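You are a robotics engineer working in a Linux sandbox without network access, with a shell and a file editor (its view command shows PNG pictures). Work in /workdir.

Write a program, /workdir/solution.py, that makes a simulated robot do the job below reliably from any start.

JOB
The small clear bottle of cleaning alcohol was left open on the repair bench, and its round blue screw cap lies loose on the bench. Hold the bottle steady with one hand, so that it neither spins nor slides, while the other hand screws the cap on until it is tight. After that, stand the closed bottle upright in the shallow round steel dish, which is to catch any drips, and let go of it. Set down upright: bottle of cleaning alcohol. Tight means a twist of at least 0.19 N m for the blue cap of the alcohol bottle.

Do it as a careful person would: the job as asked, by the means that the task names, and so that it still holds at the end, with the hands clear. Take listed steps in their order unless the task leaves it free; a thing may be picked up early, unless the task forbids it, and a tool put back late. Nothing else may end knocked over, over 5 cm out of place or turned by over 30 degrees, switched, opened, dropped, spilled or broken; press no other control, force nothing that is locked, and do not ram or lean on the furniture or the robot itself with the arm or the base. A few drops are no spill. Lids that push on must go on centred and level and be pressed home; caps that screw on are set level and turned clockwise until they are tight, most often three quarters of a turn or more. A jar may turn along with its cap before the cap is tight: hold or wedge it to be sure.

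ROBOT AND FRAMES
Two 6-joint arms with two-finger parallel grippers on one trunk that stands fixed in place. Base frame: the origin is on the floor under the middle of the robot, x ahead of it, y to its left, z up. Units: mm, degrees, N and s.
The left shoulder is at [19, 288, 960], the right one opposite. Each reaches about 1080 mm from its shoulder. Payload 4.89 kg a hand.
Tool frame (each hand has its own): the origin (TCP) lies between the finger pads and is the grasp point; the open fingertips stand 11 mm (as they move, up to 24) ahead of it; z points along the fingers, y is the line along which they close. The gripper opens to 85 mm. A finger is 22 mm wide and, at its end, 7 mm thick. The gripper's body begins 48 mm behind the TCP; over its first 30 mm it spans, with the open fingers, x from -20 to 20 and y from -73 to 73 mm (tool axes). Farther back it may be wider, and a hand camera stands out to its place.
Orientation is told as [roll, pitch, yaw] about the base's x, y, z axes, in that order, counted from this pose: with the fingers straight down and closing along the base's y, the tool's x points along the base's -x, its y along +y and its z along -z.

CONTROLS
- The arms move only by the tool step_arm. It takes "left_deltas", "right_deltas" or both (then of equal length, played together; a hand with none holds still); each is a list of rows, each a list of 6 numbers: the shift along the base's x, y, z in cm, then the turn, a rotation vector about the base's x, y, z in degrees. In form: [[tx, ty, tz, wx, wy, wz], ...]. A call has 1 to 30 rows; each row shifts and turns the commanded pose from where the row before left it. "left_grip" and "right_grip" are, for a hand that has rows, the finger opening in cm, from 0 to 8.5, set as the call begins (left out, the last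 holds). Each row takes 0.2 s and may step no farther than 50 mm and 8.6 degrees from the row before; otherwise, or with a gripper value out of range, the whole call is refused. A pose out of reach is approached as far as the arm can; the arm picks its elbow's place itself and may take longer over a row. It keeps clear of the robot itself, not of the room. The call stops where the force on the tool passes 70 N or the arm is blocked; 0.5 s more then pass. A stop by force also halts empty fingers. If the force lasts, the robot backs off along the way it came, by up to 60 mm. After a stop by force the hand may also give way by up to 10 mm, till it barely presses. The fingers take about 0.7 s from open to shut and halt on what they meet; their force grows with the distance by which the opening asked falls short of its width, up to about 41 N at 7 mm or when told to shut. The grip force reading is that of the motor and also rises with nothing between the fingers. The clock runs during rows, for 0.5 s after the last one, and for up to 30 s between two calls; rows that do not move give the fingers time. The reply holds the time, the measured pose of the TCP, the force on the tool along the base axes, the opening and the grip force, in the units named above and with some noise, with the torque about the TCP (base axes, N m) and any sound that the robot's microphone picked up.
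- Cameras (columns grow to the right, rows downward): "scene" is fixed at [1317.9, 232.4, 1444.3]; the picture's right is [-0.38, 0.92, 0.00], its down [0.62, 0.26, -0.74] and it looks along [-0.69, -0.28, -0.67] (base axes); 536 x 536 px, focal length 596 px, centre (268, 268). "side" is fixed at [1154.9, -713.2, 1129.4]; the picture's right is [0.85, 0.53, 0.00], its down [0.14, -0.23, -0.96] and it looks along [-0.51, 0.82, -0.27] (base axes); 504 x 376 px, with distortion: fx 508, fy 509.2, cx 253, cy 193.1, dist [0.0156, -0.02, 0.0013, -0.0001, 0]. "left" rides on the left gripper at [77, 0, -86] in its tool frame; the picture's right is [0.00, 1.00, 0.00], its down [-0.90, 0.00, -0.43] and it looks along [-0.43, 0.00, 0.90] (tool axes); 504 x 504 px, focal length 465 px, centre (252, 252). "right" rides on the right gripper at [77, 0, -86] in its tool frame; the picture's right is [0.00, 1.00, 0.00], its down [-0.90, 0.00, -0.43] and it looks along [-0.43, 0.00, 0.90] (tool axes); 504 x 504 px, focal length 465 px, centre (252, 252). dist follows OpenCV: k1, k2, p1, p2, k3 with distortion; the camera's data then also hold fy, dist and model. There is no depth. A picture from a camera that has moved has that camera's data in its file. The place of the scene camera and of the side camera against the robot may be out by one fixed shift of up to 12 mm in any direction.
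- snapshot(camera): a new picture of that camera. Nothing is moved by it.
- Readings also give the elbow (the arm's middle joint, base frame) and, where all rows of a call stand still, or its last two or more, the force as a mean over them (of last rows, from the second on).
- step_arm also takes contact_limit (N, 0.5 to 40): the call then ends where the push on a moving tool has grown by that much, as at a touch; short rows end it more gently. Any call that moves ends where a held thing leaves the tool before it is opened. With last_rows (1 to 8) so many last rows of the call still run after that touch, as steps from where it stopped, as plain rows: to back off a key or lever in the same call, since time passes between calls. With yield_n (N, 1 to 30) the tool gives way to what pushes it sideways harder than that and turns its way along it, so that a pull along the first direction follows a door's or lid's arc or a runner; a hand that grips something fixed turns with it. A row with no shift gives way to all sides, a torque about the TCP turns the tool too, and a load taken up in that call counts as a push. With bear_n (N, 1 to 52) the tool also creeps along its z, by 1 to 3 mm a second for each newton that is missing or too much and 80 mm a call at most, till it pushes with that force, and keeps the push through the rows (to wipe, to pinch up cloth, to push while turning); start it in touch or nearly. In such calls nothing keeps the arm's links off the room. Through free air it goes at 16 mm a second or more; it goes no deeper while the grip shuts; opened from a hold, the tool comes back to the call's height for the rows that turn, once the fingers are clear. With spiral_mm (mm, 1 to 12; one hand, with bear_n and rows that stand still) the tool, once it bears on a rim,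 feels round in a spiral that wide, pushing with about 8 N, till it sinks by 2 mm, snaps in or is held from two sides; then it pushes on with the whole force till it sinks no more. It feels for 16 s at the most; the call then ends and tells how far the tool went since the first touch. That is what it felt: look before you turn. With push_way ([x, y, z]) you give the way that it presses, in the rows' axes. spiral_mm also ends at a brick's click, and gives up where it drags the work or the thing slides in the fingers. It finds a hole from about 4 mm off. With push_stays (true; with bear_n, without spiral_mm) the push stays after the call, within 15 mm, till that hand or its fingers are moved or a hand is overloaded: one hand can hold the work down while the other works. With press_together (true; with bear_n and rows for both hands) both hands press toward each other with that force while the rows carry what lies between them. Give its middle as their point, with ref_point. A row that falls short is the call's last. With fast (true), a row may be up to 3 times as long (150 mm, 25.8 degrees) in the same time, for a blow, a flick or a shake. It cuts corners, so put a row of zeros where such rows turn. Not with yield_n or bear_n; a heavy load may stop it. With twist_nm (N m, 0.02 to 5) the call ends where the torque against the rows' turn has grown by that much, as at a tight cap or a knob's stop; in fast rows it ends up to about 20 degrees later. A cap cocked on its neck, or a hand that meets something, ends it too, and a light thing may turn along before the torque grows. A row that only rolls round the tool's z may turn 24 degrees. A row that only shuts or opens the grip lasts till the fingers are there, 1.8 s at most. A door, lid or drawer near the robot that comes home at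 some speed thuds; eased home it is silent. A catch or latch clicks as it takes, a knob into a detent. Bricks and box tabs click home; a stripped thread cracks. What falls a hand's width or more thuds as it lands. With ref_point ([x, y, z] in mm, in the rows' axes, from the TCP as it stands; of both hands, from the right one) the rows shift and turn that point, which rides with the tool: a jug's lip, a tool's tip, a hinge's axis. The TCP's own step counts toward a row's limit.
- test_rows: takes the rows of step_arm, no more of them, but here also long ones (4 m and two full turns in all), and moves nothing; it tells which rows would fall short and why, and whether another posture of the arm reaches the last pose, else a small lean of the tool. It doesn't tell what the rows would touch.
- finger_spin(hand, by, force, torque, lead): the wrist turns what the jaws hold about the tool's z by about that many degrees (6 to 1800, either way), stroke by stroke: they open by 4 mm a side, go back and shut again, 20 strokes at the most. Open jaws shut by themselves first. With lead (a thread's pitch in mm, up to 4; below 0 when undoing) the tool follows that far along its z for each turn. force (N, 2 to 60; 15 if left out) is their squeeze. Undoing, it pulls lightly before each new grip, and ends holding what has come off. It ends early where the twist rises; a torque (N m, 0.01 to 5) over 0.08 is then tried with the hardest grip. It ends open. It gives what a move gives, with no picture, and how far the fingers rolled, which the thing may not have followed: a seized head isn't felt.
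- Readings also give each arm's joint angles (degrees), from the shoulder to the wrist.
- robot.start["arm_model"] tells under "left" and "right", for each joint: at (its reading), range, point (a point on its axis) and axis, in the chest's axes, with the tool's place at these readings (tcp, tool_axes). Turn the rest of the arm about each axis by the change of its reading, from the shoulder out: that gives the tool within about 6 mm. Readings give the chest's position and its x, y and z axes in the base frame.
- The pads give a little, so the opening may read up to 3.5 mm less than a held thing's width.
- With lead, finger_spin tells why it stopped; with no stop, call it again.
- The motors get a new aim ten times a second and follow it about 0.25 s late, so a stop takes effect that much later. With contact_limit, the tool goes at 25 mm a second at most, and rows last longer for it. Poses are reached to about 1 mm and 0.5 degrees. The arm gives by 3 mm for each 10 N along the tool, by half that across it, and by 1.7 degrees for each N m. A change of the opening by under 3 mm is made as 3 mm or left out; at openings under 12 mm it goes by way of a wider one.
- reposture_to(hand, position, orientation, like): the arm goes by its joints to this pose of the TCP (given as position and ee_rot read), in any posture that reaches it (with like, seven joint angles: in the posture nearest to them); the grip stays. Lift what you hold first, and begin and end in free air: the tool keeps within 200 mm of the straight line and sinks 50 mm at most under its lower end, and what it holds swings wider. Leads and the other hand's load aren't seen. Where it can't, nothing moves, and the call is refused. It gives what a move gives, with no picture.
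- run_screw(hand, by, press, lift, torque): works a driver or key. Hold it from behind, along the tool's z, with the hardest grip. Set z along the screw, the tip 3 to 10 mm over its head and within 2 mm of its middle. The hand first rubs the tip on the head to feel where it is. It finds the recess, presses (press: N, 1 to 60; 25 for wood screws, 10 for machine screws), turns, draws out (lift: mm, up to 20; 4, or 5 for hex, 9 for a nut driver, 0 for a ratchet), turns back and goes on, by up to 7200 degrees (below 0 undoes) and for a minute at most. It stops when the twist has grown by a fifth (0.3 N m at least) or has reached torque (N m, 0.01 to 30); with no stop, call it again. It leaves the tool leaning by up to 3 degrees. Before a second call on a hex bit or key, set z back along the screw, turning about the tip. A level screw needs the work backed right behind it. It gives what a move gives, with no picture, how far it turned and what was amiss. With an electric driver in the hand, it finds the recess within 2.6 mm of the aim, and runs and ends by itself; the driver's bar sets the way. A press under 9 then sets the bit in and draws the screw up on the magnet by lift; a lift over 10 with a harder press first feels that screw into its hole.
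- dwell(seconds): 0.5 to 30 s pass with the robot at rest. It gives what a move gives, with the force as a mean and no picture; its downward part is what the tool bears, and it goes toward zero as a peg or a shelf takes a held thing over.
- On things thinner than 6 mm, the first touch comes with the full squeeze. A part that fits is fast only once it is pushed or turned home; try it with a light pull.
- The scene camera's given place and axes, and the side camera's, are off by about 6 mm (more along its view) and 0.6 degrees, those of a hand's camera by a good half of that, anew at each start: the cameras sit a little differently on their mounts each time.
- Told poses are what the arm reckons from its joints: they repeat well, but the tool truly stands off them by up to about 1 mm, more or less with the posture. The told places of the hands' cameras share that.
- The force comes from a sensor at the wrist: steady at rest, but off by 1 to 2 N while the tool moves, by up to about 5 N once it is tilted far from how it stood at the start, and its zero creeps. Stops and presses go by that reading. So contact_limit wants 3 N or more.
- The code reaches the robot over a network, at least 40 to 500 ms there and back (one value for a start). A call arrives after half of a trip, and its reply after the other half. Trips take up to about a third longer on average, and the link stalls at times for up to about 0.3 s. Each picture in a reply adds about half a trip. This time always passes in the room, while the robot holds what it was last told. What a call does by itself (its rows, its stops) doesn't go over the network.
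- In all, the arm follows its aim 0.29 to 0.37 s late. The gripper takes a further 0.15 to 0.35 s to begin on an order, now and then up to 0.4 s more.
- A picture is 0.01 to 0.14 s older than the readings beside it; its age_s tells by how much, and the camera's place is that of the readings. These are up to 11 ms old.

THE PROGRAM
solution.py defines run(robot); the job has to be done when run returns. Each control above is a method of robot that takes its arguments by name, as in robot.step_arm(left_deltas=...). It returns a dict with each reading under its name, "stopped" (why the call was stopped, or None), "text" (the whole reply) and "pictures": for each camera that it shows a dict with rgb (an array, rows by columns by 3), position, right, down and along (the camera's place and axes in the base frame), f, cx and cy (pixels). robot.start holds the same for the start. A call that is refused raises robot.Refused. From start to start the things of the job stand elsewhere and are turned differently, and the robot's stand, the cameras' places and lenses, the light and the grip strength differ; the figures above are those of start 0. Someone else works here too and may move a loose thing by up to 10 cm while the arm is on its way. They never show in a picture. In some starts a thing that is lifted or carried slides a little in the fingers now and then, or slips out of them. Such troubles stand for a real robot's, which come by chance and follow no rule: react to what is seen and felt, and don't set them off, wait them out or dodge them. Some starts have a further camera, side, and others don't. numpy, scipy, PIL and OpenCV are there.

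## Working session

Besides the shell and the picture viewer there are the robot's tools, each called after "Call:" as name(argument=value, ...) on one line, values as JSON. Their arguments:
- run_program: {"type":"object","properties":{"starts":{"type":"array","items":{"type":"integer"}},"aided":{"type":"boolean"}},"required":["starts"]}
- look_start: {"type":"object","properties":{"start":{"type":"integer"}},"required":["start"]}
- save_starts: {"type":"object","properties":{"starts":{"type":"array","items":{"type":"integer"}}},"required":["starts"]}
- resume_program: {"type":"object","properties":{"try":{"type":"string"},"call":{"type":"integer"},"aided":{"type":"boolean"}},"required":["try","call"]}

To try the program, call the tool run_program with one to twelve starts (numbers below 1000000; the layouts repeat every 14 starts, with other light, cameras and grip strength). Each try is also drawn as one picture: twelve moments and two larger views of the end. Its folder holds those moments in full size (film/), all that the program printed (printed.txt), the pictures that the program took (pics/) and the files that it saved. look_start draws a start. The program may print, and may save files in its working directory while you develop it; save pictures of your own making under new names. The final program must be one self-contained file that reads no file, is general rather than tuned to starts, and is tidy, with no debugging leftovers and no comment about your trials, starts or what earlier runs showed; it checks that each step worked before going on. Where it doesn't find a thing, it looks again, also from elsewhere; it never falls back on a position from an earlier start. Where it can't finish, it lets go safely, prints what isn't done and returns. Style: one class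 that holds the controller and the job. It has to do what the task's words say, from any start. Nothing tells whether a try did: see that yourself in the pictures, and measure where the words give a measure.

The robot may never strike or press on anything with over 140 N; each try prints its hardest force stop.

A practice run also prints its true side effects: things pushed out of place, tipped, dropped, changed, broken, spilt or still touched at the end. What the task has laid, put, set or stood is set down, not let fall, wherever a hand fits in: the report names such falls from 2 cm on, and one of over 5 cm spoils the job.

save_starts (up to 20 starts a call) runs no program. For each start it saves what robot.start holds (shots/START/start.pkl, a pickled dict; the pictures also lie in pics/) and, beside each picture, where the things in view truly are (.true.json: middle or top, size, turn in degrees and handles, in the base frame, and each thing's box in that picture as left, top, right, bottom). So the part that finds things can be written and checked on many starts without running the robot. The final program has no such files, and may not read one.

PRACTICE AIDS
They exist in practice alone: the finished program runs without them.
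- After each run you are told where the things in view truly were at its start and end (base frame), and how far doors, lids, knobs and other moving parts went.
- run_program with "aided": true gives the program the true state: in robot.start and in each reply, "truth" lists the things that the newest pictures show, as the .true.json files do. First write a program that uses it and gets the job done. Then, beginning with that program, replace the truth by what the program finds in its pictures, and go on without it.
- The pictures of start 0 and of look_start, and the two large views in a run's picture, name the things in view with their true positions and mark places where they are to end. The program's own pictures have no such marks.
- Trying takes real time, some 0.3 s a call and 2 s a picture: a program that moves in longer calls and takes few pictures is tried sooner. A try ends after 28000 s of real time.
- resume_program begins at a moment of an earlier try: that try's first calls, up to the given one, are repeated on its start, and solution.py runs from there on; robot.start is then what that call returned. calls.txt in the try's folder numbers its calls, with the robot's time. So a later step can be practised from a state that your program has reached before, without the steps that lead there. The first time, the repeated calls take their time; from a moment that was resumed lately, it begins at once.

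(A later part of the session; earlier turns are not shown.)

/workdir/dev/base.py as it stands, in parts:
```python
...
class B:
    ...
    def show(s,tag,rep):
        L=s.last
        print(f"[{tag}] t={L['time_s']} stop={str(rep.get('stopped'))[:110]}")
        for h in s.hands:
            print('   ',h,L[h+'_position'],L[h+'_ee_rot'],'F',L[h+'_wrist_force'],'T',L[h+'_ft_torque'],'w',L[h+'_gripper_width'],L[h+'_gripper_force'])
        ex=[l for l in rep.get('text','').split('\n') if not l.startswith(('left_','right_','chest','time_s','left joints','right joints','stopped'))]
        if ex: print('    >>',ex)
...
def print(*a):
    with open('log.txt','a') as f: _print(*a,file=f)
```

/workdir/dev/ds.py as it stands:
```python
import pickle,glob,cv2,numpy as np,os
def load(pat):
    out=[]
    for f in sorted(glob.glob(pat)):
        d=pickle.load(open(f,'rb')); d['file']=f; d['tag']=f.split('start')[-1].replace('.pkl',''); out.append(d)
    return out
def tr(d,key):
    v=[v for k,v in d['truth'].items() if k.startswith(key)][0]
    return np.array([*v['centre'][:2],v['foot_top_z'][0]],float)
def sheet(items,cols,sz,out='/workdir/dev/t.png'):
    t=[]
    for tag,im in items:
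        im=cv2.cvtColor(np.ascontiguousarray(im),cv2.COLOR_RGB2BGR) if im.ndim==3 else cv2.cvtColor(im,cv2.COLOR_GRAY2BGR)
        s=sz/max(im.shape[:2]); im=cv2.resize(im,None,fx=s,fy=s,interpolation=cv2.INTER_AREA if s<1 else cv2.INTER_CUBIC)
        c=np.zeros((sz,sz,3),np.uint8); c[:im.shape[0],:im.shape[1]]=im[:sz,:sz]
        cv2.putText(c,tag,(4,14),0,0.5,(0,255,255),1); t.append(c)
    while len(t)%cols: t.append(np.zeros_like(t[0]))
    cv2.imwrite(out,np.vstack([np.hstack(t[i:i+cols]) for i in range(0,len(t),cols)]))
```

View /workdir/dev/t.png

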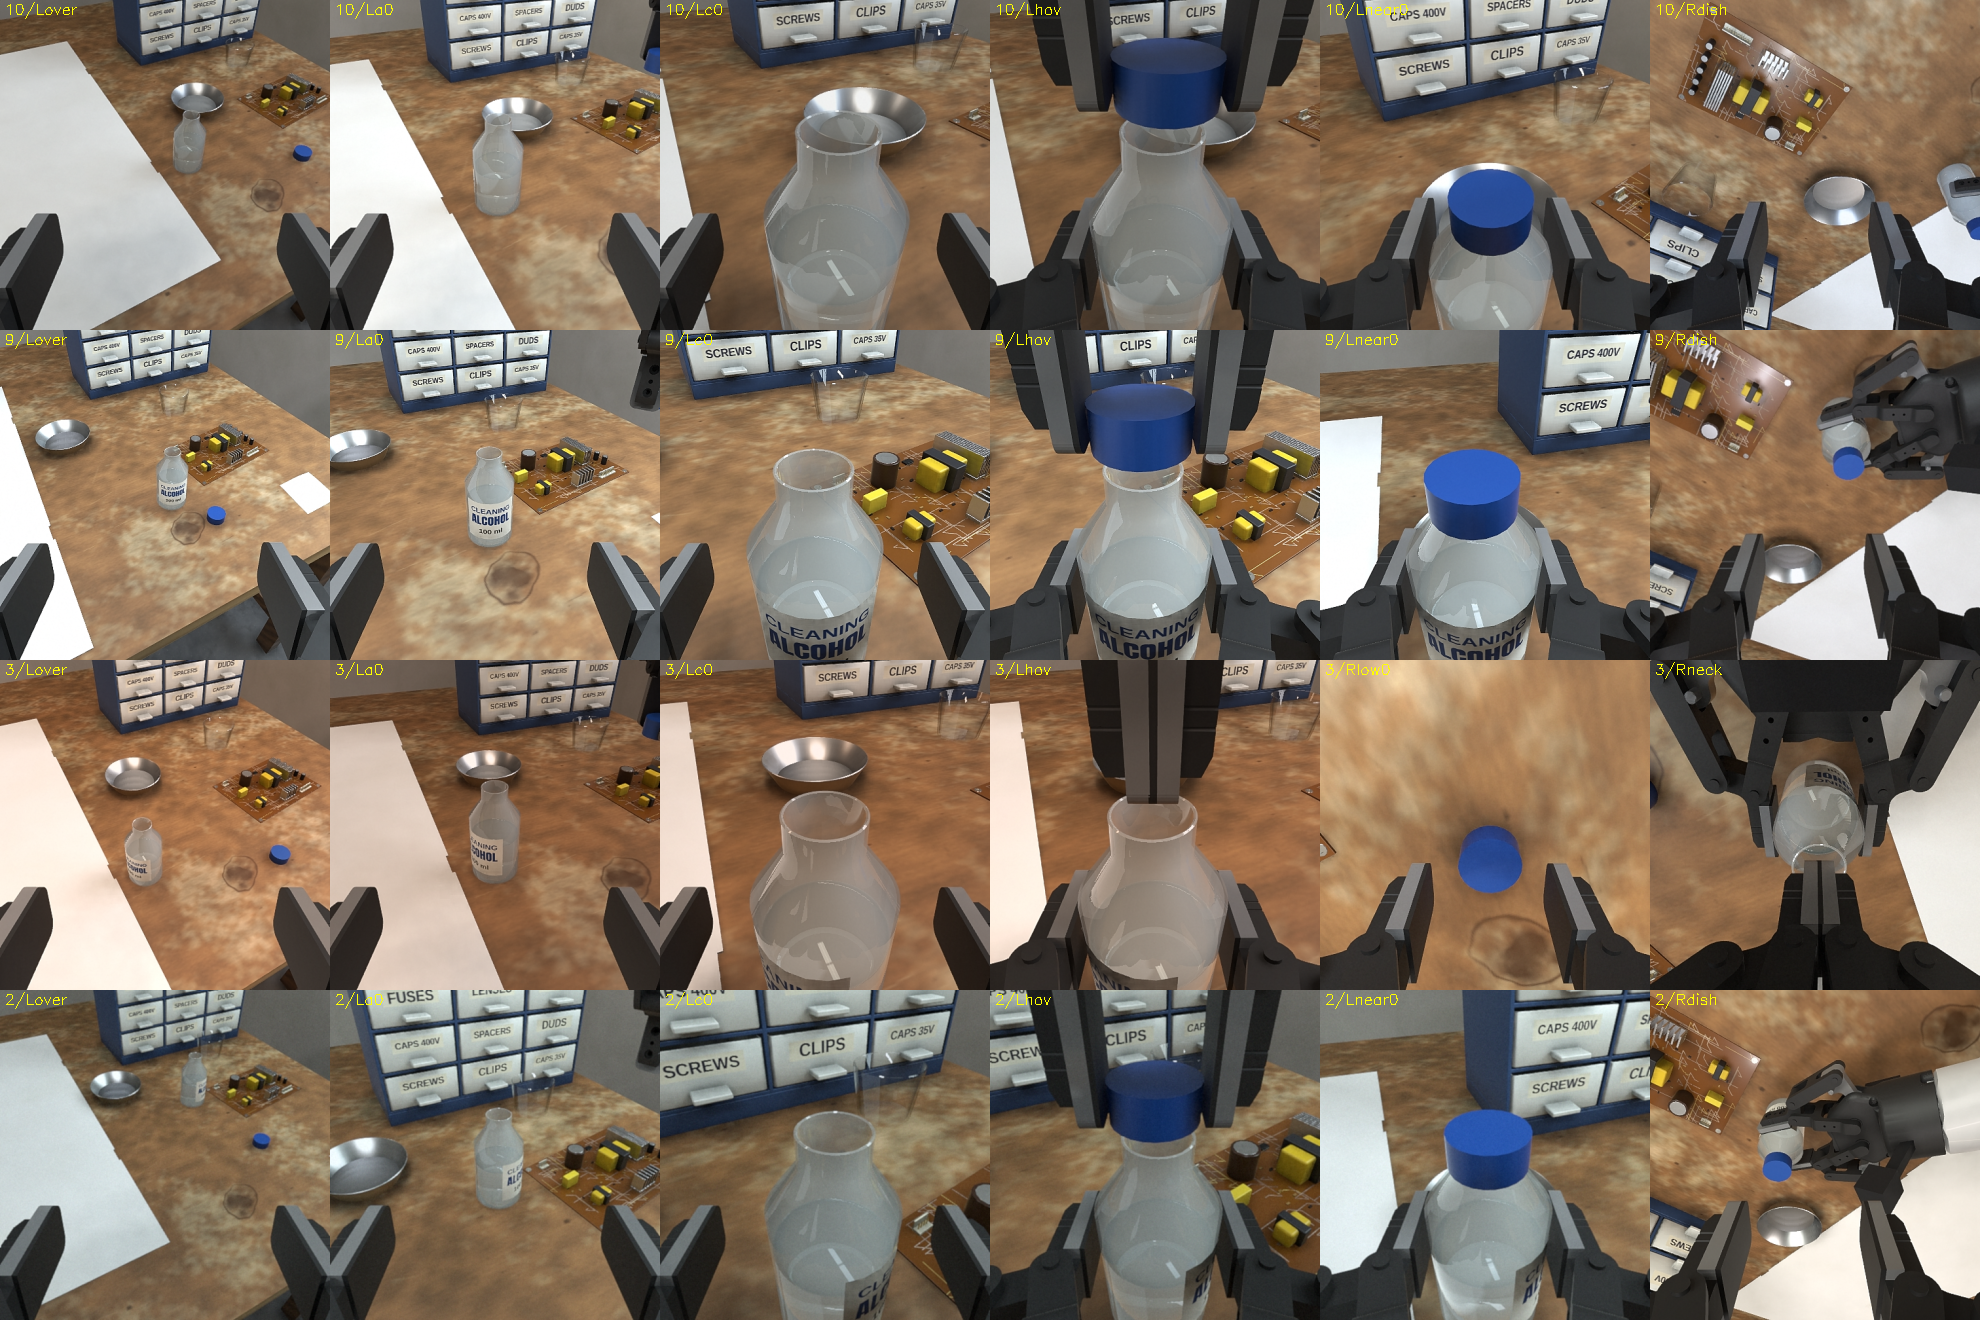

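```bash
cd /workdir/dev; python3 -c "
from ds import *
a=load('../runs/007_start8/Lb0.pkl')[0]['pic']['rgb'][20:420,60:460]
b=load('../runs/007_start9/Lc0.pkl')[0]['pic']['rgb'][150:400,110:360]
c=load('../runs/007_start3/Lc0.pkl')[0]['pic']['rgb'][80:290,130:340]
sheet([('a',a),('b',b),('c',c)],3,620)"
```

```text
(no output)
```

View /workdir/dev/t.png

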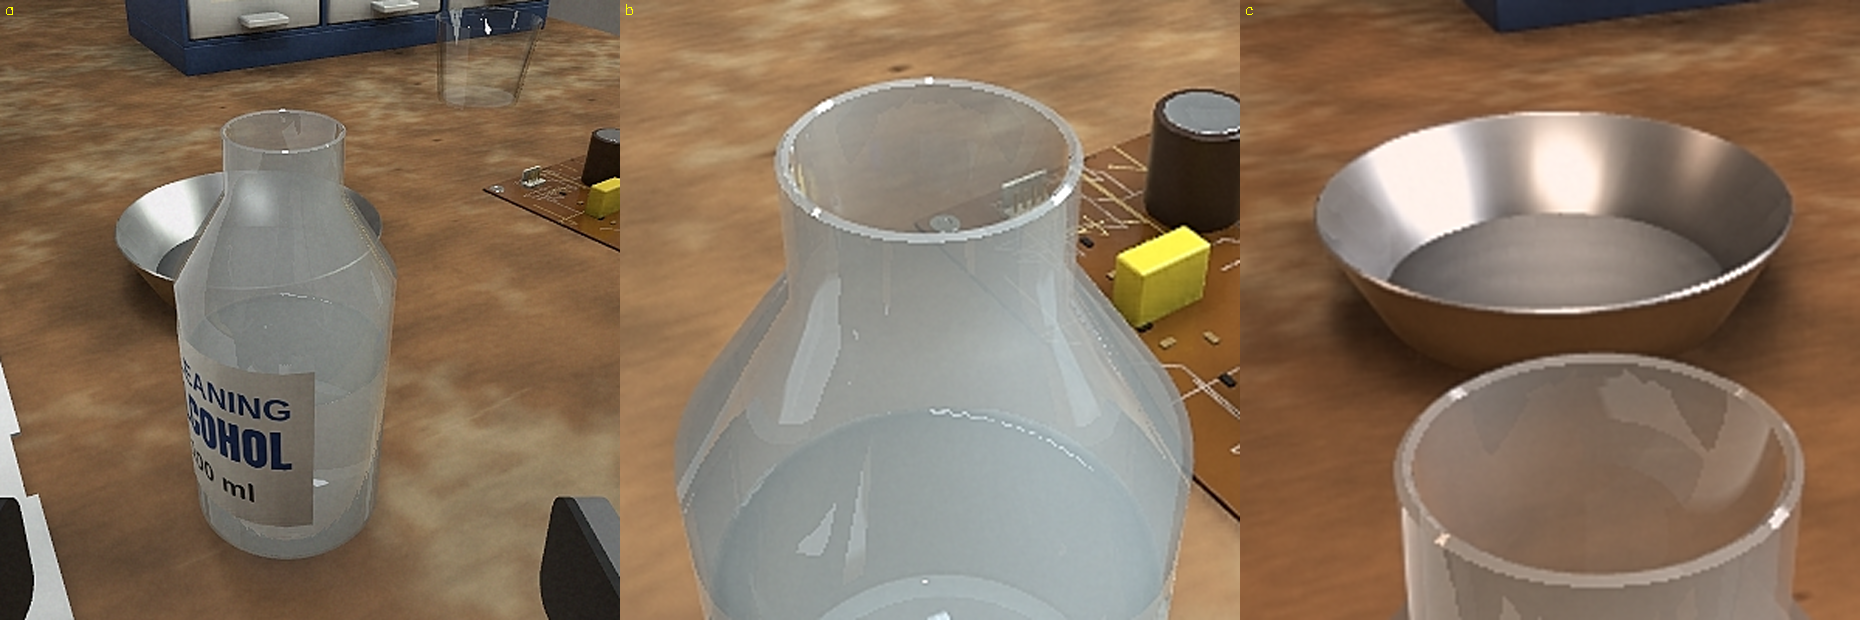

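```bash
cd /workdir/dev; cat > vis.py <<'E'
import cv2
import numpy as np

UP = np.array([0.0, 0.0, 1.0])

# Round things, as (radius, height) profiles from the foot up, with the rings that show as edges from above.
BOTTLE = {"profile": [(22.0, 0.0), (24.0, 3.0), (24.0, 68.0), (12.3, 88.0), (12.3, 100.0)], "rings": [(11.4, 100.0)]}
CAP = {"profile": [(14.5, 0.0), (14.5, 13.0)], "rings": []}
DISH = {"profile": [(39.0, 0.0), (51.5, 23.0)], "rings": [(38.0, 4.0)]}


def unit(v):
    return v / np.maximum(np.linalg.norm(v, axis=-1, keepdims=True), 1e-9)


def project(pic, points):
    """Pixels (..., 2) of base-frame points."""
    d = (points - pic["position"]) @ np.array([pic["right"], pic["down"], pic["along"]]).T
    xy = d[..., :2] / np.maximum(d[..., 2:], 1.0)
    if "dist" in pic:
        r2 = np.minimum((xy ** 2).sum(-1, keepdims=True), 1.0)
        xy = xy * (1 + pic["dist"][0] * r2 + pic["dist"][1] * r2 ** 2)
    return xy * [pic["f"], pic.get("fy", pic["f"])] + [pic["cx"] - 0.5, pic["cy"] - 0.5]


def rays(pic, pixels):
    """Unit directions through the pixels."""
    xy = (np.asarray(pixels, float) + 0.5 - [pic["cx"], pic["cy"]]) / pic["f"]
    return unit(xy[..., :1] * pic["right"] + xy[..., 1:] * pic["down"] + pic["along"])


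def sample(image, pixels):
    """Image values at pixels (N, K, 2); zero outside the picture."""
    parts = np.array_split(pixels.astype(np.float32), 1 + len(pixels) // 30000)
    return np.concatenate([cv2.remap(image, part, None, cv2.INTER_LINEAR) for part in parts])


def edge_field(pic, blur):
    """Edge directions as doubled angles, scaled to about 1 on a clear edge of any contrast."""
    key = ("edges", blur)
    if key not in pic:
        rgb = pic["rgb"].astype(np.float32)
        r, g, b = cv2.split(rgb * (110.0 / max(float(np.percentile(rgb.mean(2), 60)), 40.0)))
        planes = cv2.GaussianBlur(np.dstack([(r + g + b) / 3, r - b, g - (r + b) / 2]), (0, 0), blur)
        gx, gy = (cv2.Scharr(planes, -1, *d) * (np.hypot(blur, 1.0) / 32) for d in ((1, 0), (0, 1)))
        field = np.dstack([(gx * gx - gy * gy).sum(2), (2 * gx * gy).sum(2)])
        energy = np.linalg.norm(field, axis=2)
        near = cv2.dilate(energy, np.ones((2 * int(1.5 * blur + 1) + 1,) * 2, np.uint8))
        pic[key] = (field / (np.sqrt(energy * near) + TAU ** 2)[..., None]).astype(np.float32)
    return pic[key]
TAU=3.0

def outline(shape, eye, feet, axes, spacing):
    """Points, tangents and weights of the edges that a round thing shows, for many poses at once."""
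    to_eye = eye - feet
    height = (to_eye * axes).sum(1, keepdims=True)
    across = to_eye - height * axes
    away = np.maximum(np.linalg.norm(across, axis=1, keepdims=True), 1e-6)
    profile = shape["profile"]
    parts = []
    facing = [np.where(height < profile[0][1], -2.0, 2.0)]
    for (r0, z0), (r1, z1) in zip(profile, profile[1:]):
        cos = (r0 + (r1 - r0) / (z1 - z0) * (height - z0)) / away
        facing.append(cos)
        count = int(np.hypot(r1 - r0, z1 - z0) / spacing)
        t = (np.arange(count) + 0.5) / max(count, 1)
        for side in (-1, 1):
            angle = side * np.arccos(np.clip(cos, -1, 1))
            parts.append((r0 + t * (r1 - r0), z0 + t * (z1 - z0), angle, r1 - r0, z1 - z0, 0.0, np.abs(cos) < 1))
    top_r, top_z = profile[-1]
    for i, (r, z) in enumerate(profile + shape["rings"]):
        angle = np.linspace(0, 2 * np.pi, 4 * int(np.pi * r / spacing / 2 + 1), endpoint=False)
        cos = np.cos(angle)
        if i < len(profile) - 1:
            seen = (cos > facing[i]) != (cos > facing[i + 1])
            seen &= i > 0 or not shape.get("cut")
        else:
            t = (top_z - z) / np.maximum(height - z, 1.0)
            seen = np.hypot(r * cos * (1 - t) + t * away, r * np.sin(angle) * (1 - t)) < top_r + 0.01
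        parts.append((r, z, angle, 0.0, 0.0, 1.0, seen))
    r, z, angle, dr, dz, dt, seen = (
        np.concatenate(column, axis=1)[..., None] for column in zip(*(np.broadcast_arrays(*p) for p in parts)))
    e1, e3 = unit(across)[:, None], axes[:, None]
    e2 = np.cross(e3, e1)
    radial, around = np.cos(angle) * e1 + np.sin(angle) * e2, np.cos(angle) * e2 - np.sin(angle) * e1
    return feet[:, None] + r * radial + z * e3, unit(dr * radial + dz * e3 + dt * around), seen[..., 0]


def match(pic, shape, feet, axes, blur, spacing):
    """How much of the outline lies on edges of the picture, for each pose (about 0 for none, 1 for all)."""
    points, tangents, seen = outline(shape, pic["position"], feet, np.broadcast_to(axes, feet.shape), spacing)
    pixels = project(pic, points)
    d = project(pic, points + 0.1 * tangents) - pixels
    length = np.linalg.norm(d, axis=2) + 1e-9
    field = sample(edge_field(pic, blur), pixels)
    fit = (field[..., 0] * (d[..., 1] ** 2 - d[..., 0] ** 2) - field[..., 1] * 2 * d[..., 0] * d[..., 1]) / length ** 2
    weight = seen * length
    return (fit * weight).sum(1) / (weight.sum(1) + 1e-9)
E
cat > draw.py <<'E'
from vis import *
def draw(pic,shape,foot,axis=UP,im=None,col=(255,0,255),s=1):
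    if im is None: im=cv2.resize(pic['rgb'],None,fx=s,fy=s,interpolation=cv2.INTER_CUBIC)
    p,t,w=outline(shape,pic['position'],np.array([foot],float),np.array([axis],float),1.5)
    for q in project(pic,p[0][w[0]]): cv2.circle(im,(int(round((q[0]+.5)*s-.5)),int(round((q[1]+.5)*s-.5))),1 if s>1 else 0,col,-1)
    return im
E
cat > calib.py <<'E'
from ds import *
from vis import *
from draw import draw
from scipy.optimize import minimize
import itertools,sys
np.set_printoptions(precision=2,suppress=True,linewidth=200)
G=np.array(list(itertools.product((-1,0,1),repeat=3)),float)
def local(pic,shape,p,blurs=(6,3,1.5,0.8),sp=2):
    for bl in blurs:
        v=p+[0,0,shape['profile'][-1][1]*.7]-pic['position']; rng=np.linalg.norm(v); mm=rng/pic['f']
        e=unit(v); a=unit(np.cross(e,UP)); Bm=np.array([a,np.cross(e,a),e*rng/shape['profile'][-1][0]*0.5])*mm*bl*0.7
        for sc in (1,.5,.25):
            for it in range(8):
                c=p+G@Bm*sc; s=match(pic,shape,c,UP,bl,sp); k=s.argmax(); p=c[k]
                if k==13: break
    return p,s[k]
if __name__=='__main__':
  what=sys.argv[1]
  if what=='bottle':
    mk=lambda v:{'profile':[(v[0],0),(v[1],v[2]),(v[1],v[3]),(v[4],v[5]),(v[4],100.)],'rings':[(v[6],100.)]}
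    v=np.array([22,24,3,68,12.3,88,11.4]); D=load('../runs/00[67]_start*/L[ab]0.pkl')+load('../runs/00[67]_start*/Lc0.pkl'); key='bottle'
  elif what=='dish':
    mk=lambda v:{'profile':[(v[0],0),(v[1],23)],'rings':[(v[2],v[3])]}
    v=np.array([39,51.5,38,4.]); D=load('../runs/00[67]_start*/Rdish.pkl')+load('../runs/00[67]_start*/Lover.pkl'); key='steel'
  else:
    mk=lambda v:{'profile':[(v[0],0),(v[0],v[1])],'rings':[]}
    v=np.array([14.5,13.]); D=sum([load(f'../runs/00[67]_start*/{n}.pkl') for n in ('Rhov0','Rlow0','Lhov','Ltight')],[]); key='blue cap'; D=[d for d in D if d['tag']!='3/Lhov']
  P=[tr(d,key) for d in D]
  for it in range(4):
    P=[local(d['pic'],mk(v),p,(6,3,1.5,0.8) if it==0 and what!='dish' else (3,1.5,0.8))[0] for d,p in zip(D,P)]
    f=lambda v:-np.mean([match(d['pic'],mk(v),p[None],UP,1.5 if it<2 else 0.8,2)[0] for d,p in zip(D,P)])
    r=minimize(f,v,method='Nelder-Mead',options={'initial_simplex':v+np.vstack([0*v,np.eye(len(v))*0.7]),'maxfev':150}); v=r.x; print(v,r.fun)
  by={}
  for d,p in zip(D,P):
    e=p-tr(d,key); C=np.array([d['pic'][k] for k in('right','down','along')]); by.setdefault(d['tag'].split('/')[1],[]).append(np.r_[C@e,np.linalg.norm(p-d['pic']['position']),match(d['pic'],mk(v),p[None],UP,1.5,2)[0]])
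  for k,e in by.items(): print(k,'median',np.median(e,0),'sd',np.std(e,0))
  sheet([(d['tag'],draw(d['pic'],mk(v),p)) for d,p in list(zip(D,P))[::max(1,len(D)//4)][:4]],4,504)
E
time python3 calib.py cap; python3 calib.py dish;  python3 calib.py bottle
```

```text
[14.46 13.05] -0.8100548758821067
[14.42 13.09] -0.8158824767912037
[14.41 13.12] -0.8047520039346462
[14.39 13.15] -0.8084878636846708
Rhov0 median [  0.37  -1.19   8.94 272.61   0.91] sd [2.48 3.04 6.16 5.97 0.01]
Rlow0 median [  0.7    0.61   5.71 157.47   0.89] sd [2.14 2.9  5.9  5.56 0.02]
Lhov median [-0.49  0.57 -0.41 83.53  0.68] sd [1.7  2.34 4.41 5.96 0.22]
Ltight median [-0.51 -0.88  0.52 94.21  0.91] sd [2.2  2.78 4.5  5.72 0.01]
[20.91 51.72 38.19  2.41] -0.7060521027577384
[21.49 51.79 38.16  2.35] -0.7076385561421468
[20.82 51.78 38.56  2.2 ] -0.7154339129844013
[19.62 51.78 38.56  2.25] -0.7170501414372601
Rdish median [  0.08  -1.89  -3.38 480.63   0.75] sd [ 2.93  3.61  4.89 24.14  0.07]
Lover median [  0.91   2.32 -10.   615.44   0.69] sd [ 2.93  4.09  4.63 40.34  0.05]
[21.47 24.02  2.72 69.34 11.45 88.61 11.68] -0.6514956568868754
[21.56 24.    2.82 69.21 11.46 88.66 11.79] -0.675299437476699
[21.46 24.    2.84 69.3  11.46 88.65 12.12] -0.6518181533608376
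[21.46 24.    2.84 69.3  11.46 88.65 12.12] -0.6519934862001758
La0 median [  0.03  -1.14  -2.21 330.76   0.8 ] sd [2.36 3.2  6.02 6.25 0.12]
Lb0 median [ -0.31  -1.09  -2.77 199.6    0.78] sd [2.17 2.69 4.1  4.05 0.1 ]
Lc0 median [ -0.25  -0.91  -2.74 159.81   0.59] sd [2.08 2.46 4.32 3.62 0.11]
real	0m14.043s
user	0m13.377s
sys	0m0.796s
```

View /workdir/dev/t.png

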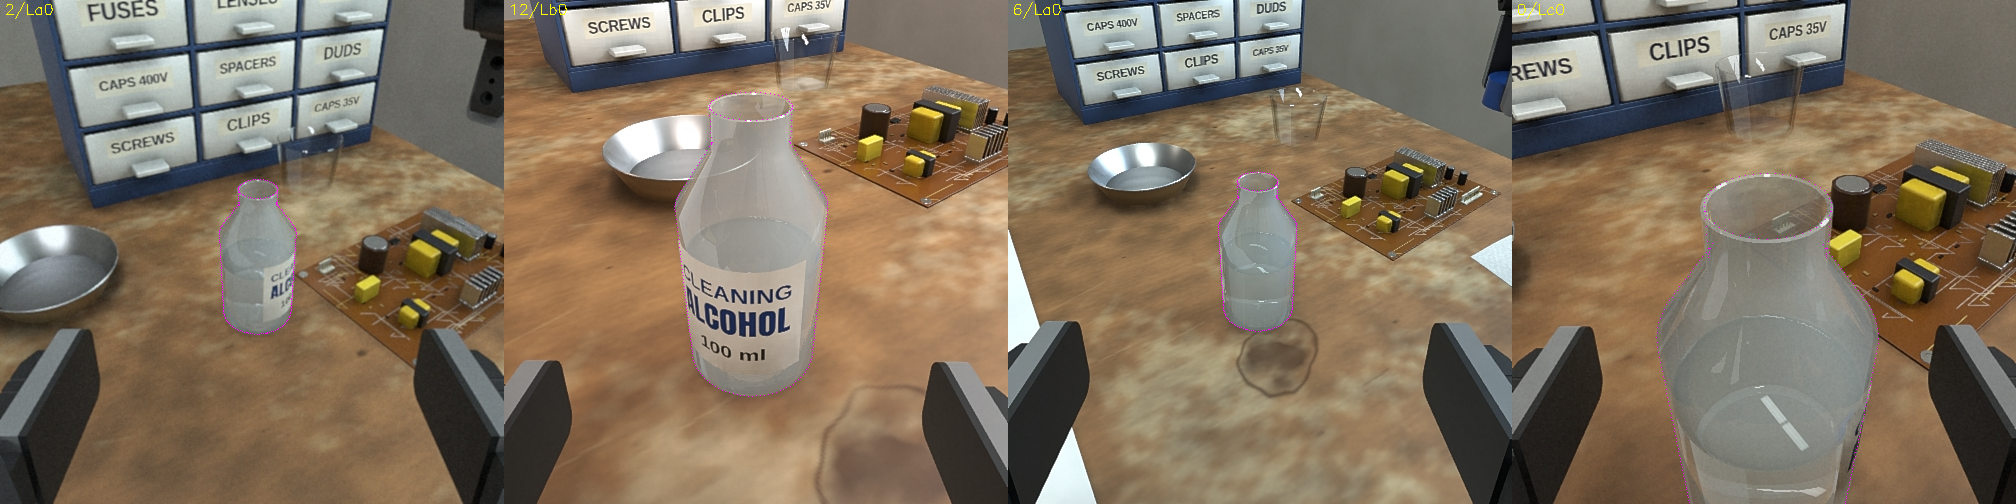

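```bash
cd /workdir/dev; cat > c2.py <<'E'
from calib import *
CAPS={'profile':[(14.5,0),(14.5,13)],'rings':[]}
TOP={'profile':[(14.5,12.99),(14.5,13)],'rings':[],'cut':True}
it=[]
for s in (0,2,3,4,5,6,7,8,9,10,11,12,13):
    row=[]
    for n in ('Rhigh','Rhov0','Rlow0','Rpre','Rseat','Lopen','Ltight'):
        D=load(f'../runs/00[67]_start{s}/{n}.pkl')
        if not D: continue
        d=D[0]; t=tr(d,'blue cap'); p,sc=local(d['pic'],CAPS,t); C=np.array([d['pic'][k] for k in('right','down','along')])
        row.append(f"{n} {np.round(C@(p-t),1)}")
        if s in(4,7) and n in('Rpre','Ltight'):
            u,v=project(d['pic'],p+[0,0,6]).astype(int); it.append((d['tag'],draw(d['pic'],CAPS,p,s=3)[max(0,v-90)*3:(v+90)*3,(u-90)*3:(u+90)*3]))
    print(s,d['pic']['f'],*row)
sheet(it,4,400)
E
python3 c2.py | sed 's/  */ /g'
```

```text
0 465.1 Rhigh [ 0.7 -9.2 6.6] Rhov0 [ 0.9 -7.4 3.7] Rlow0 [ 0.8 -4.7 0.7] Rpre [ 1. -4.1 -0.2] Rseat [ 1.6 -4. -0.8] Lopen [-0.7 -1.2 1.3] Ltight [-0.1 -1.4 1.2]
2 465.1 Rhigh [-4.5 0.4 4.8] Rhov0 [-4.5 1.7 1.4] Rlow0 [-4.8 3.8 -2.1] Rpre [-4.6 -1.6 8.6] Rseat [-3.8 4.6 -3.5] Lopen [2.3 0.5 6.5] Ltight [2.3 0.5 6.1]
3 465.1 Rhigh [ 1.3 -3.2 5.3] Rhov0 [ 2. -1.6 1.5] Rlow0 [ 1.6 0.4 -2.7] Rpre [ 1.5 0.7 -3.2]
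4 465.1 Rhigh [ 0.5 4.6 17.3] Rhov0 [ 0.4 5.2 15.1] Rlow0 [ 0.7 6.6 11. ] Rpre [ 0.7 7. 10.3] Rseat [0.4 6.8 9.6] Lopen [2.5 4. 7.6] Ltight [2.8 4. 7.7]
5 465.1 Rhigh [ 1.8 -3.2 7.8] Rhov0 [ 1.9 -0.9 5.2] Rlow0 [1.5 1.6 2.7] Rpre [1.8 1.8 2. ] Rseat [0.7 1.9 1.1] Lopen [-1.3 -1.8 6.5] Ltight [-1. -1.8 6.4]
6 465.1 Rhigh [-0.5 -6.1 13.4] Rhov0 [-0.2 -5. 9.6] Rlow0 [-0.5 -3.8 6.1] Rpre [-0.4 -3.5 5.1] Rseat [-0.2 -2.6 4.9] Lopen [-1. -2.5 -1.6] Ltight [-0.8 -2.5 -1.7]
7 465.1 Rhigh [ 1.9 -6.5 13.4] Rhov0 [ 2.2 -4.9 10.4] Rlow0 [ 1.1 -1.9 7.7] Rpre [ 1.1 -1.2 7.1] Rseat [ 2.6 -0.9 6.2] Lopen [ 2.7 -4.4 -3.7] Ltight [ 2.7 -4.4 -3.8]
8 465.1 Rhigh [-6.2 -3.4 1.1] Rhov0 [-4.9 -1.5 -2.4] Rlow0 [-3.9 0.5 -5. ] Rpre [-3.8 1. -5.8] Rseat [-4.3 1.4 -6.4] Lopen [-2.7 2.6 0.4] Ltight [-2.2 2.7 0.5]
9 465.1 Rhigh [-1.6 -1.2 18.7] Rhov0 [-1.4 0.2 14.4] Rlow0 [-1.4 2.4 11.3] Rpre [-1.3 2.7 10.4] Rseat [0.1 2.8 9.9] Lopen [-3.9 -0.2 6.6] Ltight [-3.8 -0.1 6.7]
10 465.1 Rhigh [ 4. -3.3 18.3] Rhov0 [ 3.3 -0.1 14.4] Rlow0 [ 2.4 2.3 10.2] Rpre [2.3 2.4 9.1] Rseat [0.8 3.4 8.5] Lopen [ 2.8 -2.2 -0.1] Ltight [ 2.9 -2.1 -0.2]
11 465.1 Rhigh [-0.4 1. 22.3] Rhov0 [-1.2 1. 18.2] Rlow0 [-1.3 2.2 13.9] Rpre [-1.3 2.8 12.8] Rseat [-0.3 1.7 11.1] Lopen [-0.9 -0.7 -1.6] Ltight [-0.8 -0.6 -2. ]
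12 465.1 Rhigh [-3.2 -2.4 18.4] Rhov0 [-3. -1.3 15. ] Rlow0 [-2.1 0.8 11. ] Rpre [-2.1 1.2 10.6] Rseat [-2. 0.6 9.1] Lopen [-2.9 5.4 -7.4] Ltight [-2.7 5.5 -7.4]
13 465.1 Rhigh [ 0.2 -2.9 12.9] Rhov0 [ 1. -1.8 10. ] Rlow0 [ 1.3 -0.3 6.4] Rpre [1.4 0. 5.6] Rseat [0.6 0.4 4.9] Lopen [-0.5 -2.2 2. ] Ltight [-0.3 -2.2 1.9]
```

View /workdir/dev/t.png

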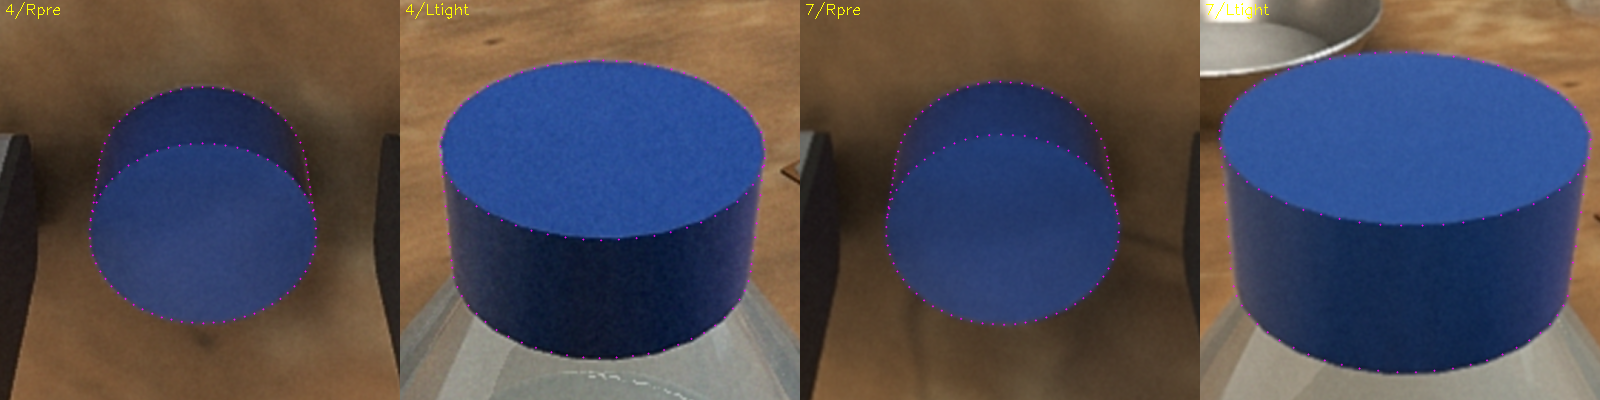

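```bash
cd /workdir/dev; python3 -c "
from ds import *
g=lambda im:(255*(im/255.)**0.7).astype(np.uint8)
a=load('../runs/007_start8/La0.pkl')[0]['pic']['rgb'][300:504,0:204]
b=load('../runs/007_start9/Lover.pkl')[0]['pic']['rgb'][300:504,300:504]
c=pickle.load(open('../shots/6/start.pkl','rb'))['pictures']['right']['rgb'][300:504,0:204]
sheet([('a',g(a)),('b',g(b)),('c',g(c))],3,408)"
```

```text
(no output)
```

View /workdir/dev/t.png

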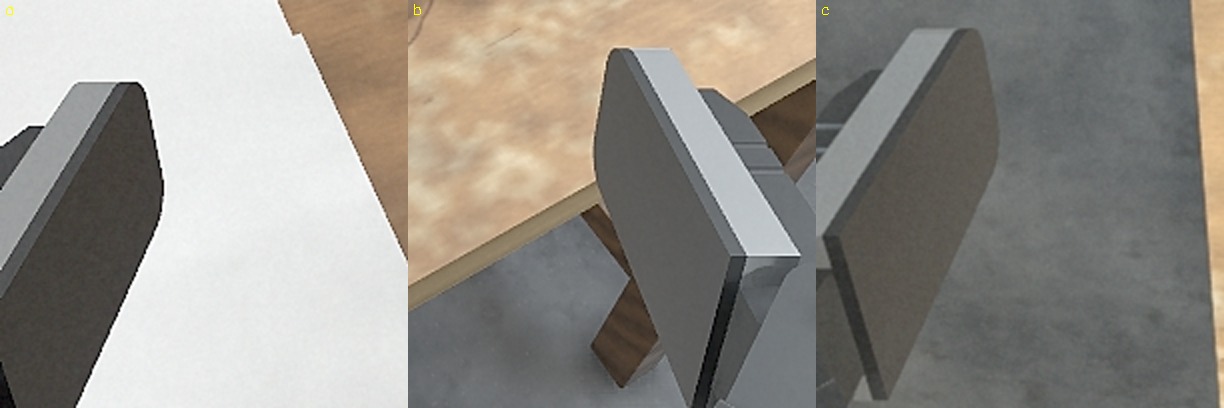

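```bash
cd /workdir/dev; cat > vis.py <<'E'
import itertools

import cv2
import numpy as np
from scipy.spatial.transform import Rotation

UP = np.array([0.0, 0.0, 1.0])
FINGERS_DOWN = np.diag([-1.0, 1.0, -1.0])

# Round things, as (radius, height) profiles from the foot up, with the inner rings that show from above.
BOTTLE = {"profile": [(21.5, 0.0), (24.0, 2.8), (24.0, 69.3), (11.5, 88.6), (11.5, 100.0)], "rings": []}
NECK = {"profile": [(22.0, 72.4), (11.5, 88.6), (11.5, 100.0)], "rings": [(10.7, 100.0)], "footless": True}
CAP = {"profile": [(14.0, 0.0), (14.0, 12.7)], "rings": []}
DISH = {"profile": [(39.0, 0.0), (51.5, 23.0)], "rings": [(38.0, 3.0)], "footless": True}

# Straight edges of an open finger's pad, as (x, y, z) ends in the tool frame.
PAD_EDGES = None


def unit(v):
    return v / np.maximum(np.linalg.norm(v, axis=-1, keepdims=True), 1e-9)


def project(pic, points):
    """Pixels (..., 2) of base-frame points."""
    d = (points - pic["position"]) @ np.array([pic["right"], pic["down"], pic["along"]]).T
    xy = d[..., :2] / np.maximum(d[..., 2:], 1.0)
    if "dist" in pic:
        r2 = np.minimum((xy ** 2).sum(-1, keepdims=True), 1.0)
        xy = xy * (1 + pic["dist"][0] * r2 + pic["dist"][1] * r2 ** 2)
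    return xy * [pic["f"], pic.get("fy", pic["f"])] + [pic["cx"] - 0.5, pic["cy"] - 0.5]


def rays(pic, pixels):
    """Unit directions through the pixels."""
    xy = (np.asarray(pixels, float) + 0.5 - [pic["cx"], pic["cy"]]) / pic["f"]
    return unit(xy[..., :1] * pic["right"] + xy[..., 1:] * pic["down"] + pic["along"])


def sample(image, pixels):
    """Image values at pixels (N, K, 2); zero outside the picture."""
    return cv2.remap(image, pixels.astype(np.float32), None, cv2.INTER_LINEAR)


def edge_field(pic, blur):
    """Edge directions as doubled angles, scaled to about 1 on a clear edge of any contrast."""
    key = ("edges", blur)
    if key not in pic:
        rgb = pic["rgb"].astype(np.float32)
        r, g, b = cv2.split(rgb * (110.0 / max(float(np.percentile(rgb.mean(2), 60)), 40.0)))
        planes = cv2.GaussianBlur(np.dstack([(r + g + b) / 3, r - b, g - (r + b) / 2]), (0, 0), blur)
        gx, gy = (cv2.Scharr(planes, -1, *d) * float(np.hypot(blur, 1.0) / 32) for d in ((1, 0), (0, 1)))
        field = np.dstack([(gx * gx - gy * gy).sum(2), (2 * gx * gy).sum(2)])
        energy = np.linalg.norm(field, axis=2)
        near = cv2.dilate(energy, np.ones((2 * int(1.5 * blur + 1) + 1,) * 2, np.uint8))
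        pic[key] = field / (np.sqrt(energy * near) + 9.0)[..., None]
    return pic[key]


def edge_match(pic, points, tangents, seen, blur):
    """Per row, how much of the curve lies along edges of the picture: about 0 for none, 1 for all."""
    pixels = project(pic, points)
    du, dv = np.moveaxis(project(pic, points + 0.1 * tangents) - pixels, -1, 0)
    length = np.hypot(du, dv) + 1e-9
    field = sample(edge_field(pic, blur), pixels)
    fit = (field[..., 0] * (dv * dv - du * du) - field[..., 1] * 2 * du * dv) / length
    return (fit * seen).sum(1) / ((length * seen).sum(1) + 1e-9)


def outline(shape, eye, feet, axes, spacing):
    """Points, tangents and visibility of the edges that a round thing shows, for many poses at once."""
    axes = np.broadcast_to(axes, feet.shape)
    to_eye = eye - feet
    height = (to_eye * axes).sum(1, keepdims=True)
    across = to_eye - height * axes
    away = np.maximum(np.linalg.norm(across, axis=1, keepdims=True), 1e-6)
    profile = shape["profile"]
    parts = []
    facing = [np.where(height < profile[0][1], -2.0, 2.0)]
    for (r0, z0), (r1, z1) in zip(profile, profile[1:]):
        cos = (r0 + (r1 - r0) / (z1 - z0) * (height - z0)) / away
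        facing.append(cos)
        count = int(np.hypot(r1 - r0, z1 - z0) / spacing)
        t = (np.arange(count) + 0.5) / max(count, 1)
        for side in (-1, 1):
            angle = side * np.arccos(np.clip(cos, -1, 1))
            parts.append((r0 + t * (r1 - r0), z0 + t * (z1 - z0), angle, r1 - r0, z1 - z0, 0.0, np.abs(cos) < 1))
    top_r, top_z = profile[-1]
    for i, (r, z) in list(enumerate(profile + shape["rings"]))[shape.get("footless", False):]:
        angle = np.linspace(0, 2 * np.pi, 4 * int(np.pi * r / spacing / 2 + 1), endpoint=False)
        cos = np.cos(angle)
        if i < len(profile) - 1:
            seen = (cos > facing[i]) != (cos > facing[i + 1])
        else:
            t = (top_z - z) / np.maximum(height - z, 1.0)
            seen = np.hypot(r * cos * (1 - t) + t * away, r * np.sin(angle) * (1 - t)) < top_r + 0.01
        parts.append((r, z, angle, 0.0, 0.0, 1.0, seen))
    columns = [np.concatenate(column, axis=1) for column in zip(*(np.broadcast_arrays(*p) for p in parts))]
    r, z, angle, dr, dz, dt, seen = (column[:, columns[-1].any(0), None] for column in columns)
    e1, e3 = unit(across)[:, None], axes[:, None]
    e2 = np.cross(e3, e1)
    radial, around = np.cos(angle) * e1 + np.sin(angle) * e2, np.cos(angle) * e2 - np.sin(angle) * e1
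    return feet[:, None] + r * radial + z * e3, unit(dr * radial + dz * e3 + dt * around), seen[..., 0]


def grid(*counts):
    """All whole-numbered steps from -count to count along each axis."""
    return np.array(list(itertools.product(*(range(-int(n), int(n) + 1) for n in counts))), float)


def climb(score, pose, steps, blur):
    """Pattern search from coarse to sharp edges; steps holds the pose changes that move the outline by a pixel."""
    moves = grid(*[1] * len(steps)) @ steps
    while True:
        for size in (0.7 * blur, 0.35 * blur) if blur > 1 else (0.5, 0.25, 0.12):
            for _ in range(10):
                best = int(score(pose + moves * size, blur).argmax())
                if best == len(moves) // 2:
                    break
                pose = pose + moves[best] * size
        if blur <= 1:
            return pose
        blur /= 2


def pad_edges(v):
    zt,zb,hw,th,rb,ze=v
    h=42.5
    return [((-7,h,zt),(7,h,zt)),((-hw,h,zt-4),(-hw,h,zb+2)),((hw,h+rb,zt-4),(hw,h+rb,zb+1)),((hw,h+th,zt-4),(hw,h+th,zb+1)),
            ((hw-1,h+1,ze),(hw-1,h+th-0.5,ze)),((hw,h+1,zb),(hw,h+th-.5,zb))]


def camera_shift(pic, tcp, axes, edges):
    """How far a hand's camera truly sits from its told place (tool axes), from the pads of the open fingers."""
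    points, tangents = [], []
    for (a, b), side in itertools.product(np.array(edges, float), (-1, 1)):
        line = np.linspace(a, b, int(np.linalg.norm(b - a) / 0.7)) * [1, side, 1]
        points.append(line)
        tangents.append(np.broadcast_to(unit(line[-1] - line[0]), line.shape))
    points, tangents = tcp + np.concatenate(points) @ axes.T, np.concatenate(tangents) @ axes.T

    def score(shifts, blur):
        return edge_match(pic, points - shifts[:, None], tangents, 1.0, blur)

    steps = np.array([pic["right"], pic["down"], 2.2 * pic["along"]]) * 0.24
    shifts = grid(10, 10, 8) @ steps * 4
    shift = climb(score, shifts[score(shifts, 4).argmax()], steps, 2)
    return axes.T @ shift, float(score(shift[None], 1)[0])
E
cat >> ds.py <<'E'
from scipy.spatial.transform import Rotation
np.set_printoptions(precision=2,suppress=True,linewidth=200)
def hand(st,h):
    return np.array(st[h+'_position'],float),Rotation.from_euler('xyz',st[h+'_ee_rot'],degrees=True).as_matrix()@np.diag([-1.,1,-1])
E
cat > c3.py <<'E'
from ds import *
from vis import *
import vis
from scipy.optimize import minimize
S=(0,2,3,4,5,6,7,8,9,10,11,12,13)
def L(s,n):
    D=load(f'../runs/00[67]_start{s}/{n}.pkl'); return D[0] if D else None
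def loc(pic,shape,p,blur=4):
    v=p+[0,0,shape['profile'][-1][1]*.7]-pic['position']; rng=np.linalg.norm(v); e=unit(v); a=unit(np.cross(e,UP))
    st=np.array([a,np.cross(e,a),e*rng/shape['profile'][-1][0]*0.5])*rng/pic['f']
    sc=lambda P,b:edge_match(pic,*outline(shape,pic['position'],P,UP,1.5),b)
    c=p+grid(8,8,4)@st*blur; p=climb(sc,c[sc(c,blur).argmax()],st,blur); return p,sc(p[None],1)[0]
if __name__=='__main__':
    v=np.array([11,-26.5,11,7.5,1.3,10.3])
    pics=[]
    for s in S:
        d=L(s,'La0'); pics.append((d['pic'],*hand(d['state'],'left')))
        st=pickle.load(open(f'../shots/{s}/start.pkl','rb')); pics.append((st['pictures']['right'],*hand(st,'right')))
    def sc(v,sh):
        out=[]
        for (pic,t,A),s in zip(pics,sh):
            P=[];T=[]
            for (a,b),side in itertools.product(np.array(pad_edges(v),float),(-1,1)):
                l=np.linspace(a,b,int(np.linalg.norm(b-a)/0.7))*[1,side,1]; P.append(l); T.append(np.broadcast_to(unit(l[-1]-l[0]),l.shape))
            out.append(edge_match(pic,(t+(np.concatenate(P)-s)@A.T)[None],np.concatenate(T)@A.T,1.,1)[0])
        return -np.mean(out)
    for it in range(3):
        R=[camera_shift(*p,pad_edges(v)) for p in pics]; sh=[r[0] for r in R]
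        v=minimize(sc,v,args=(sh,),method='Nelder-Mead',options={'initial_simplex':v+np.vstack([0*v,np.eye(6)*0.5]),'maxfev':200}).x; print(v,np.array([r[1] for r in R]).mean(),min(r[1] for r in R))
    E={}
    for i,s in enumerate(S):
        for n,h,shape,key in (('Rhigh',1,CAP,'blue'),('Rhov0',1,CAP,'blue'),('Rlow0',1,CAP,'blue'),('Rseat',1,CAP,'blue'),('Ltight',0,CAP,'blue'),('La0',0,BOTTLE,'bottle'),('Lb0',0,BOTTLE,'bottle'),('Lgrip',0,NECK,'bottle')):
            d=L(s,n)
            if not d: continue
            t,A=hand(d['state'],('left','right')[h]); pic=d['pic']; pic['position']=pic['position']+A@sh[2*i+h]
            p,q=loc(pic,shape,tr(d,key)); C=np.array([pic[k] for k in('right','down','along')]); E.setdefault(n,[]).append(np.r_[C@(p-tr(d,key)),q])
    for k,e in E.items(): print(k,'median',np.median(e,0),'sd',np.std(e,0),'min',np.min(e,0)[3].round(2))
E
time python3 c3.py
```

```text
[ 11.14 -25.57  10.94   6.38   1.42   9.05] 0.48432453631611116 0.33472895764282107
[ 11.02 -12.19  11.02   6.37   1.36   8.89] 0.676524514988013 0.45122591287365227
[ 11.01 -12.2   11.02   6.38   1.36   8.89] 0.7667503922913468 0.5901451060597058
Rhigh median [-0.03 -0.33  1.08  0.9 ] sd [1.28 1.2  0.89 0.  ] min 0.9
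Rhov0 median [-0.03 -0.15  0.87  0.92] sd [1.01 0.82 0.76 0.  ] min 0.91
Rlow0 median [-0.27  0.24  0.97  0.89] sd [0.63 0.46 0.39 0.02] min 0.86
Rseat median [0.15 0.48 0.24 0.89] sd [0.74 0.69 0.63 0.01] min 0.85
Ltight median [0.04 0.12 0.15 0.89] sd [0.57 0.32 0.5  0.02] min 0.85
La0 median [ 0.44  0.16 -0.01  0.78] sd [0.91 1.21 2.92 0.09] min 0.53
Lb0 median [0.19 0.13 0.04 0.78] sd [0.7  0.56 0.26 0.03] min 0.7
Lgrip median [ 0.31  0.43 -1.87  0.66] sd [0.71 0.4  1.16 0.08] min 0.47
real	0m55.749s
user	0m50.333s
sys	0m6.510s
```

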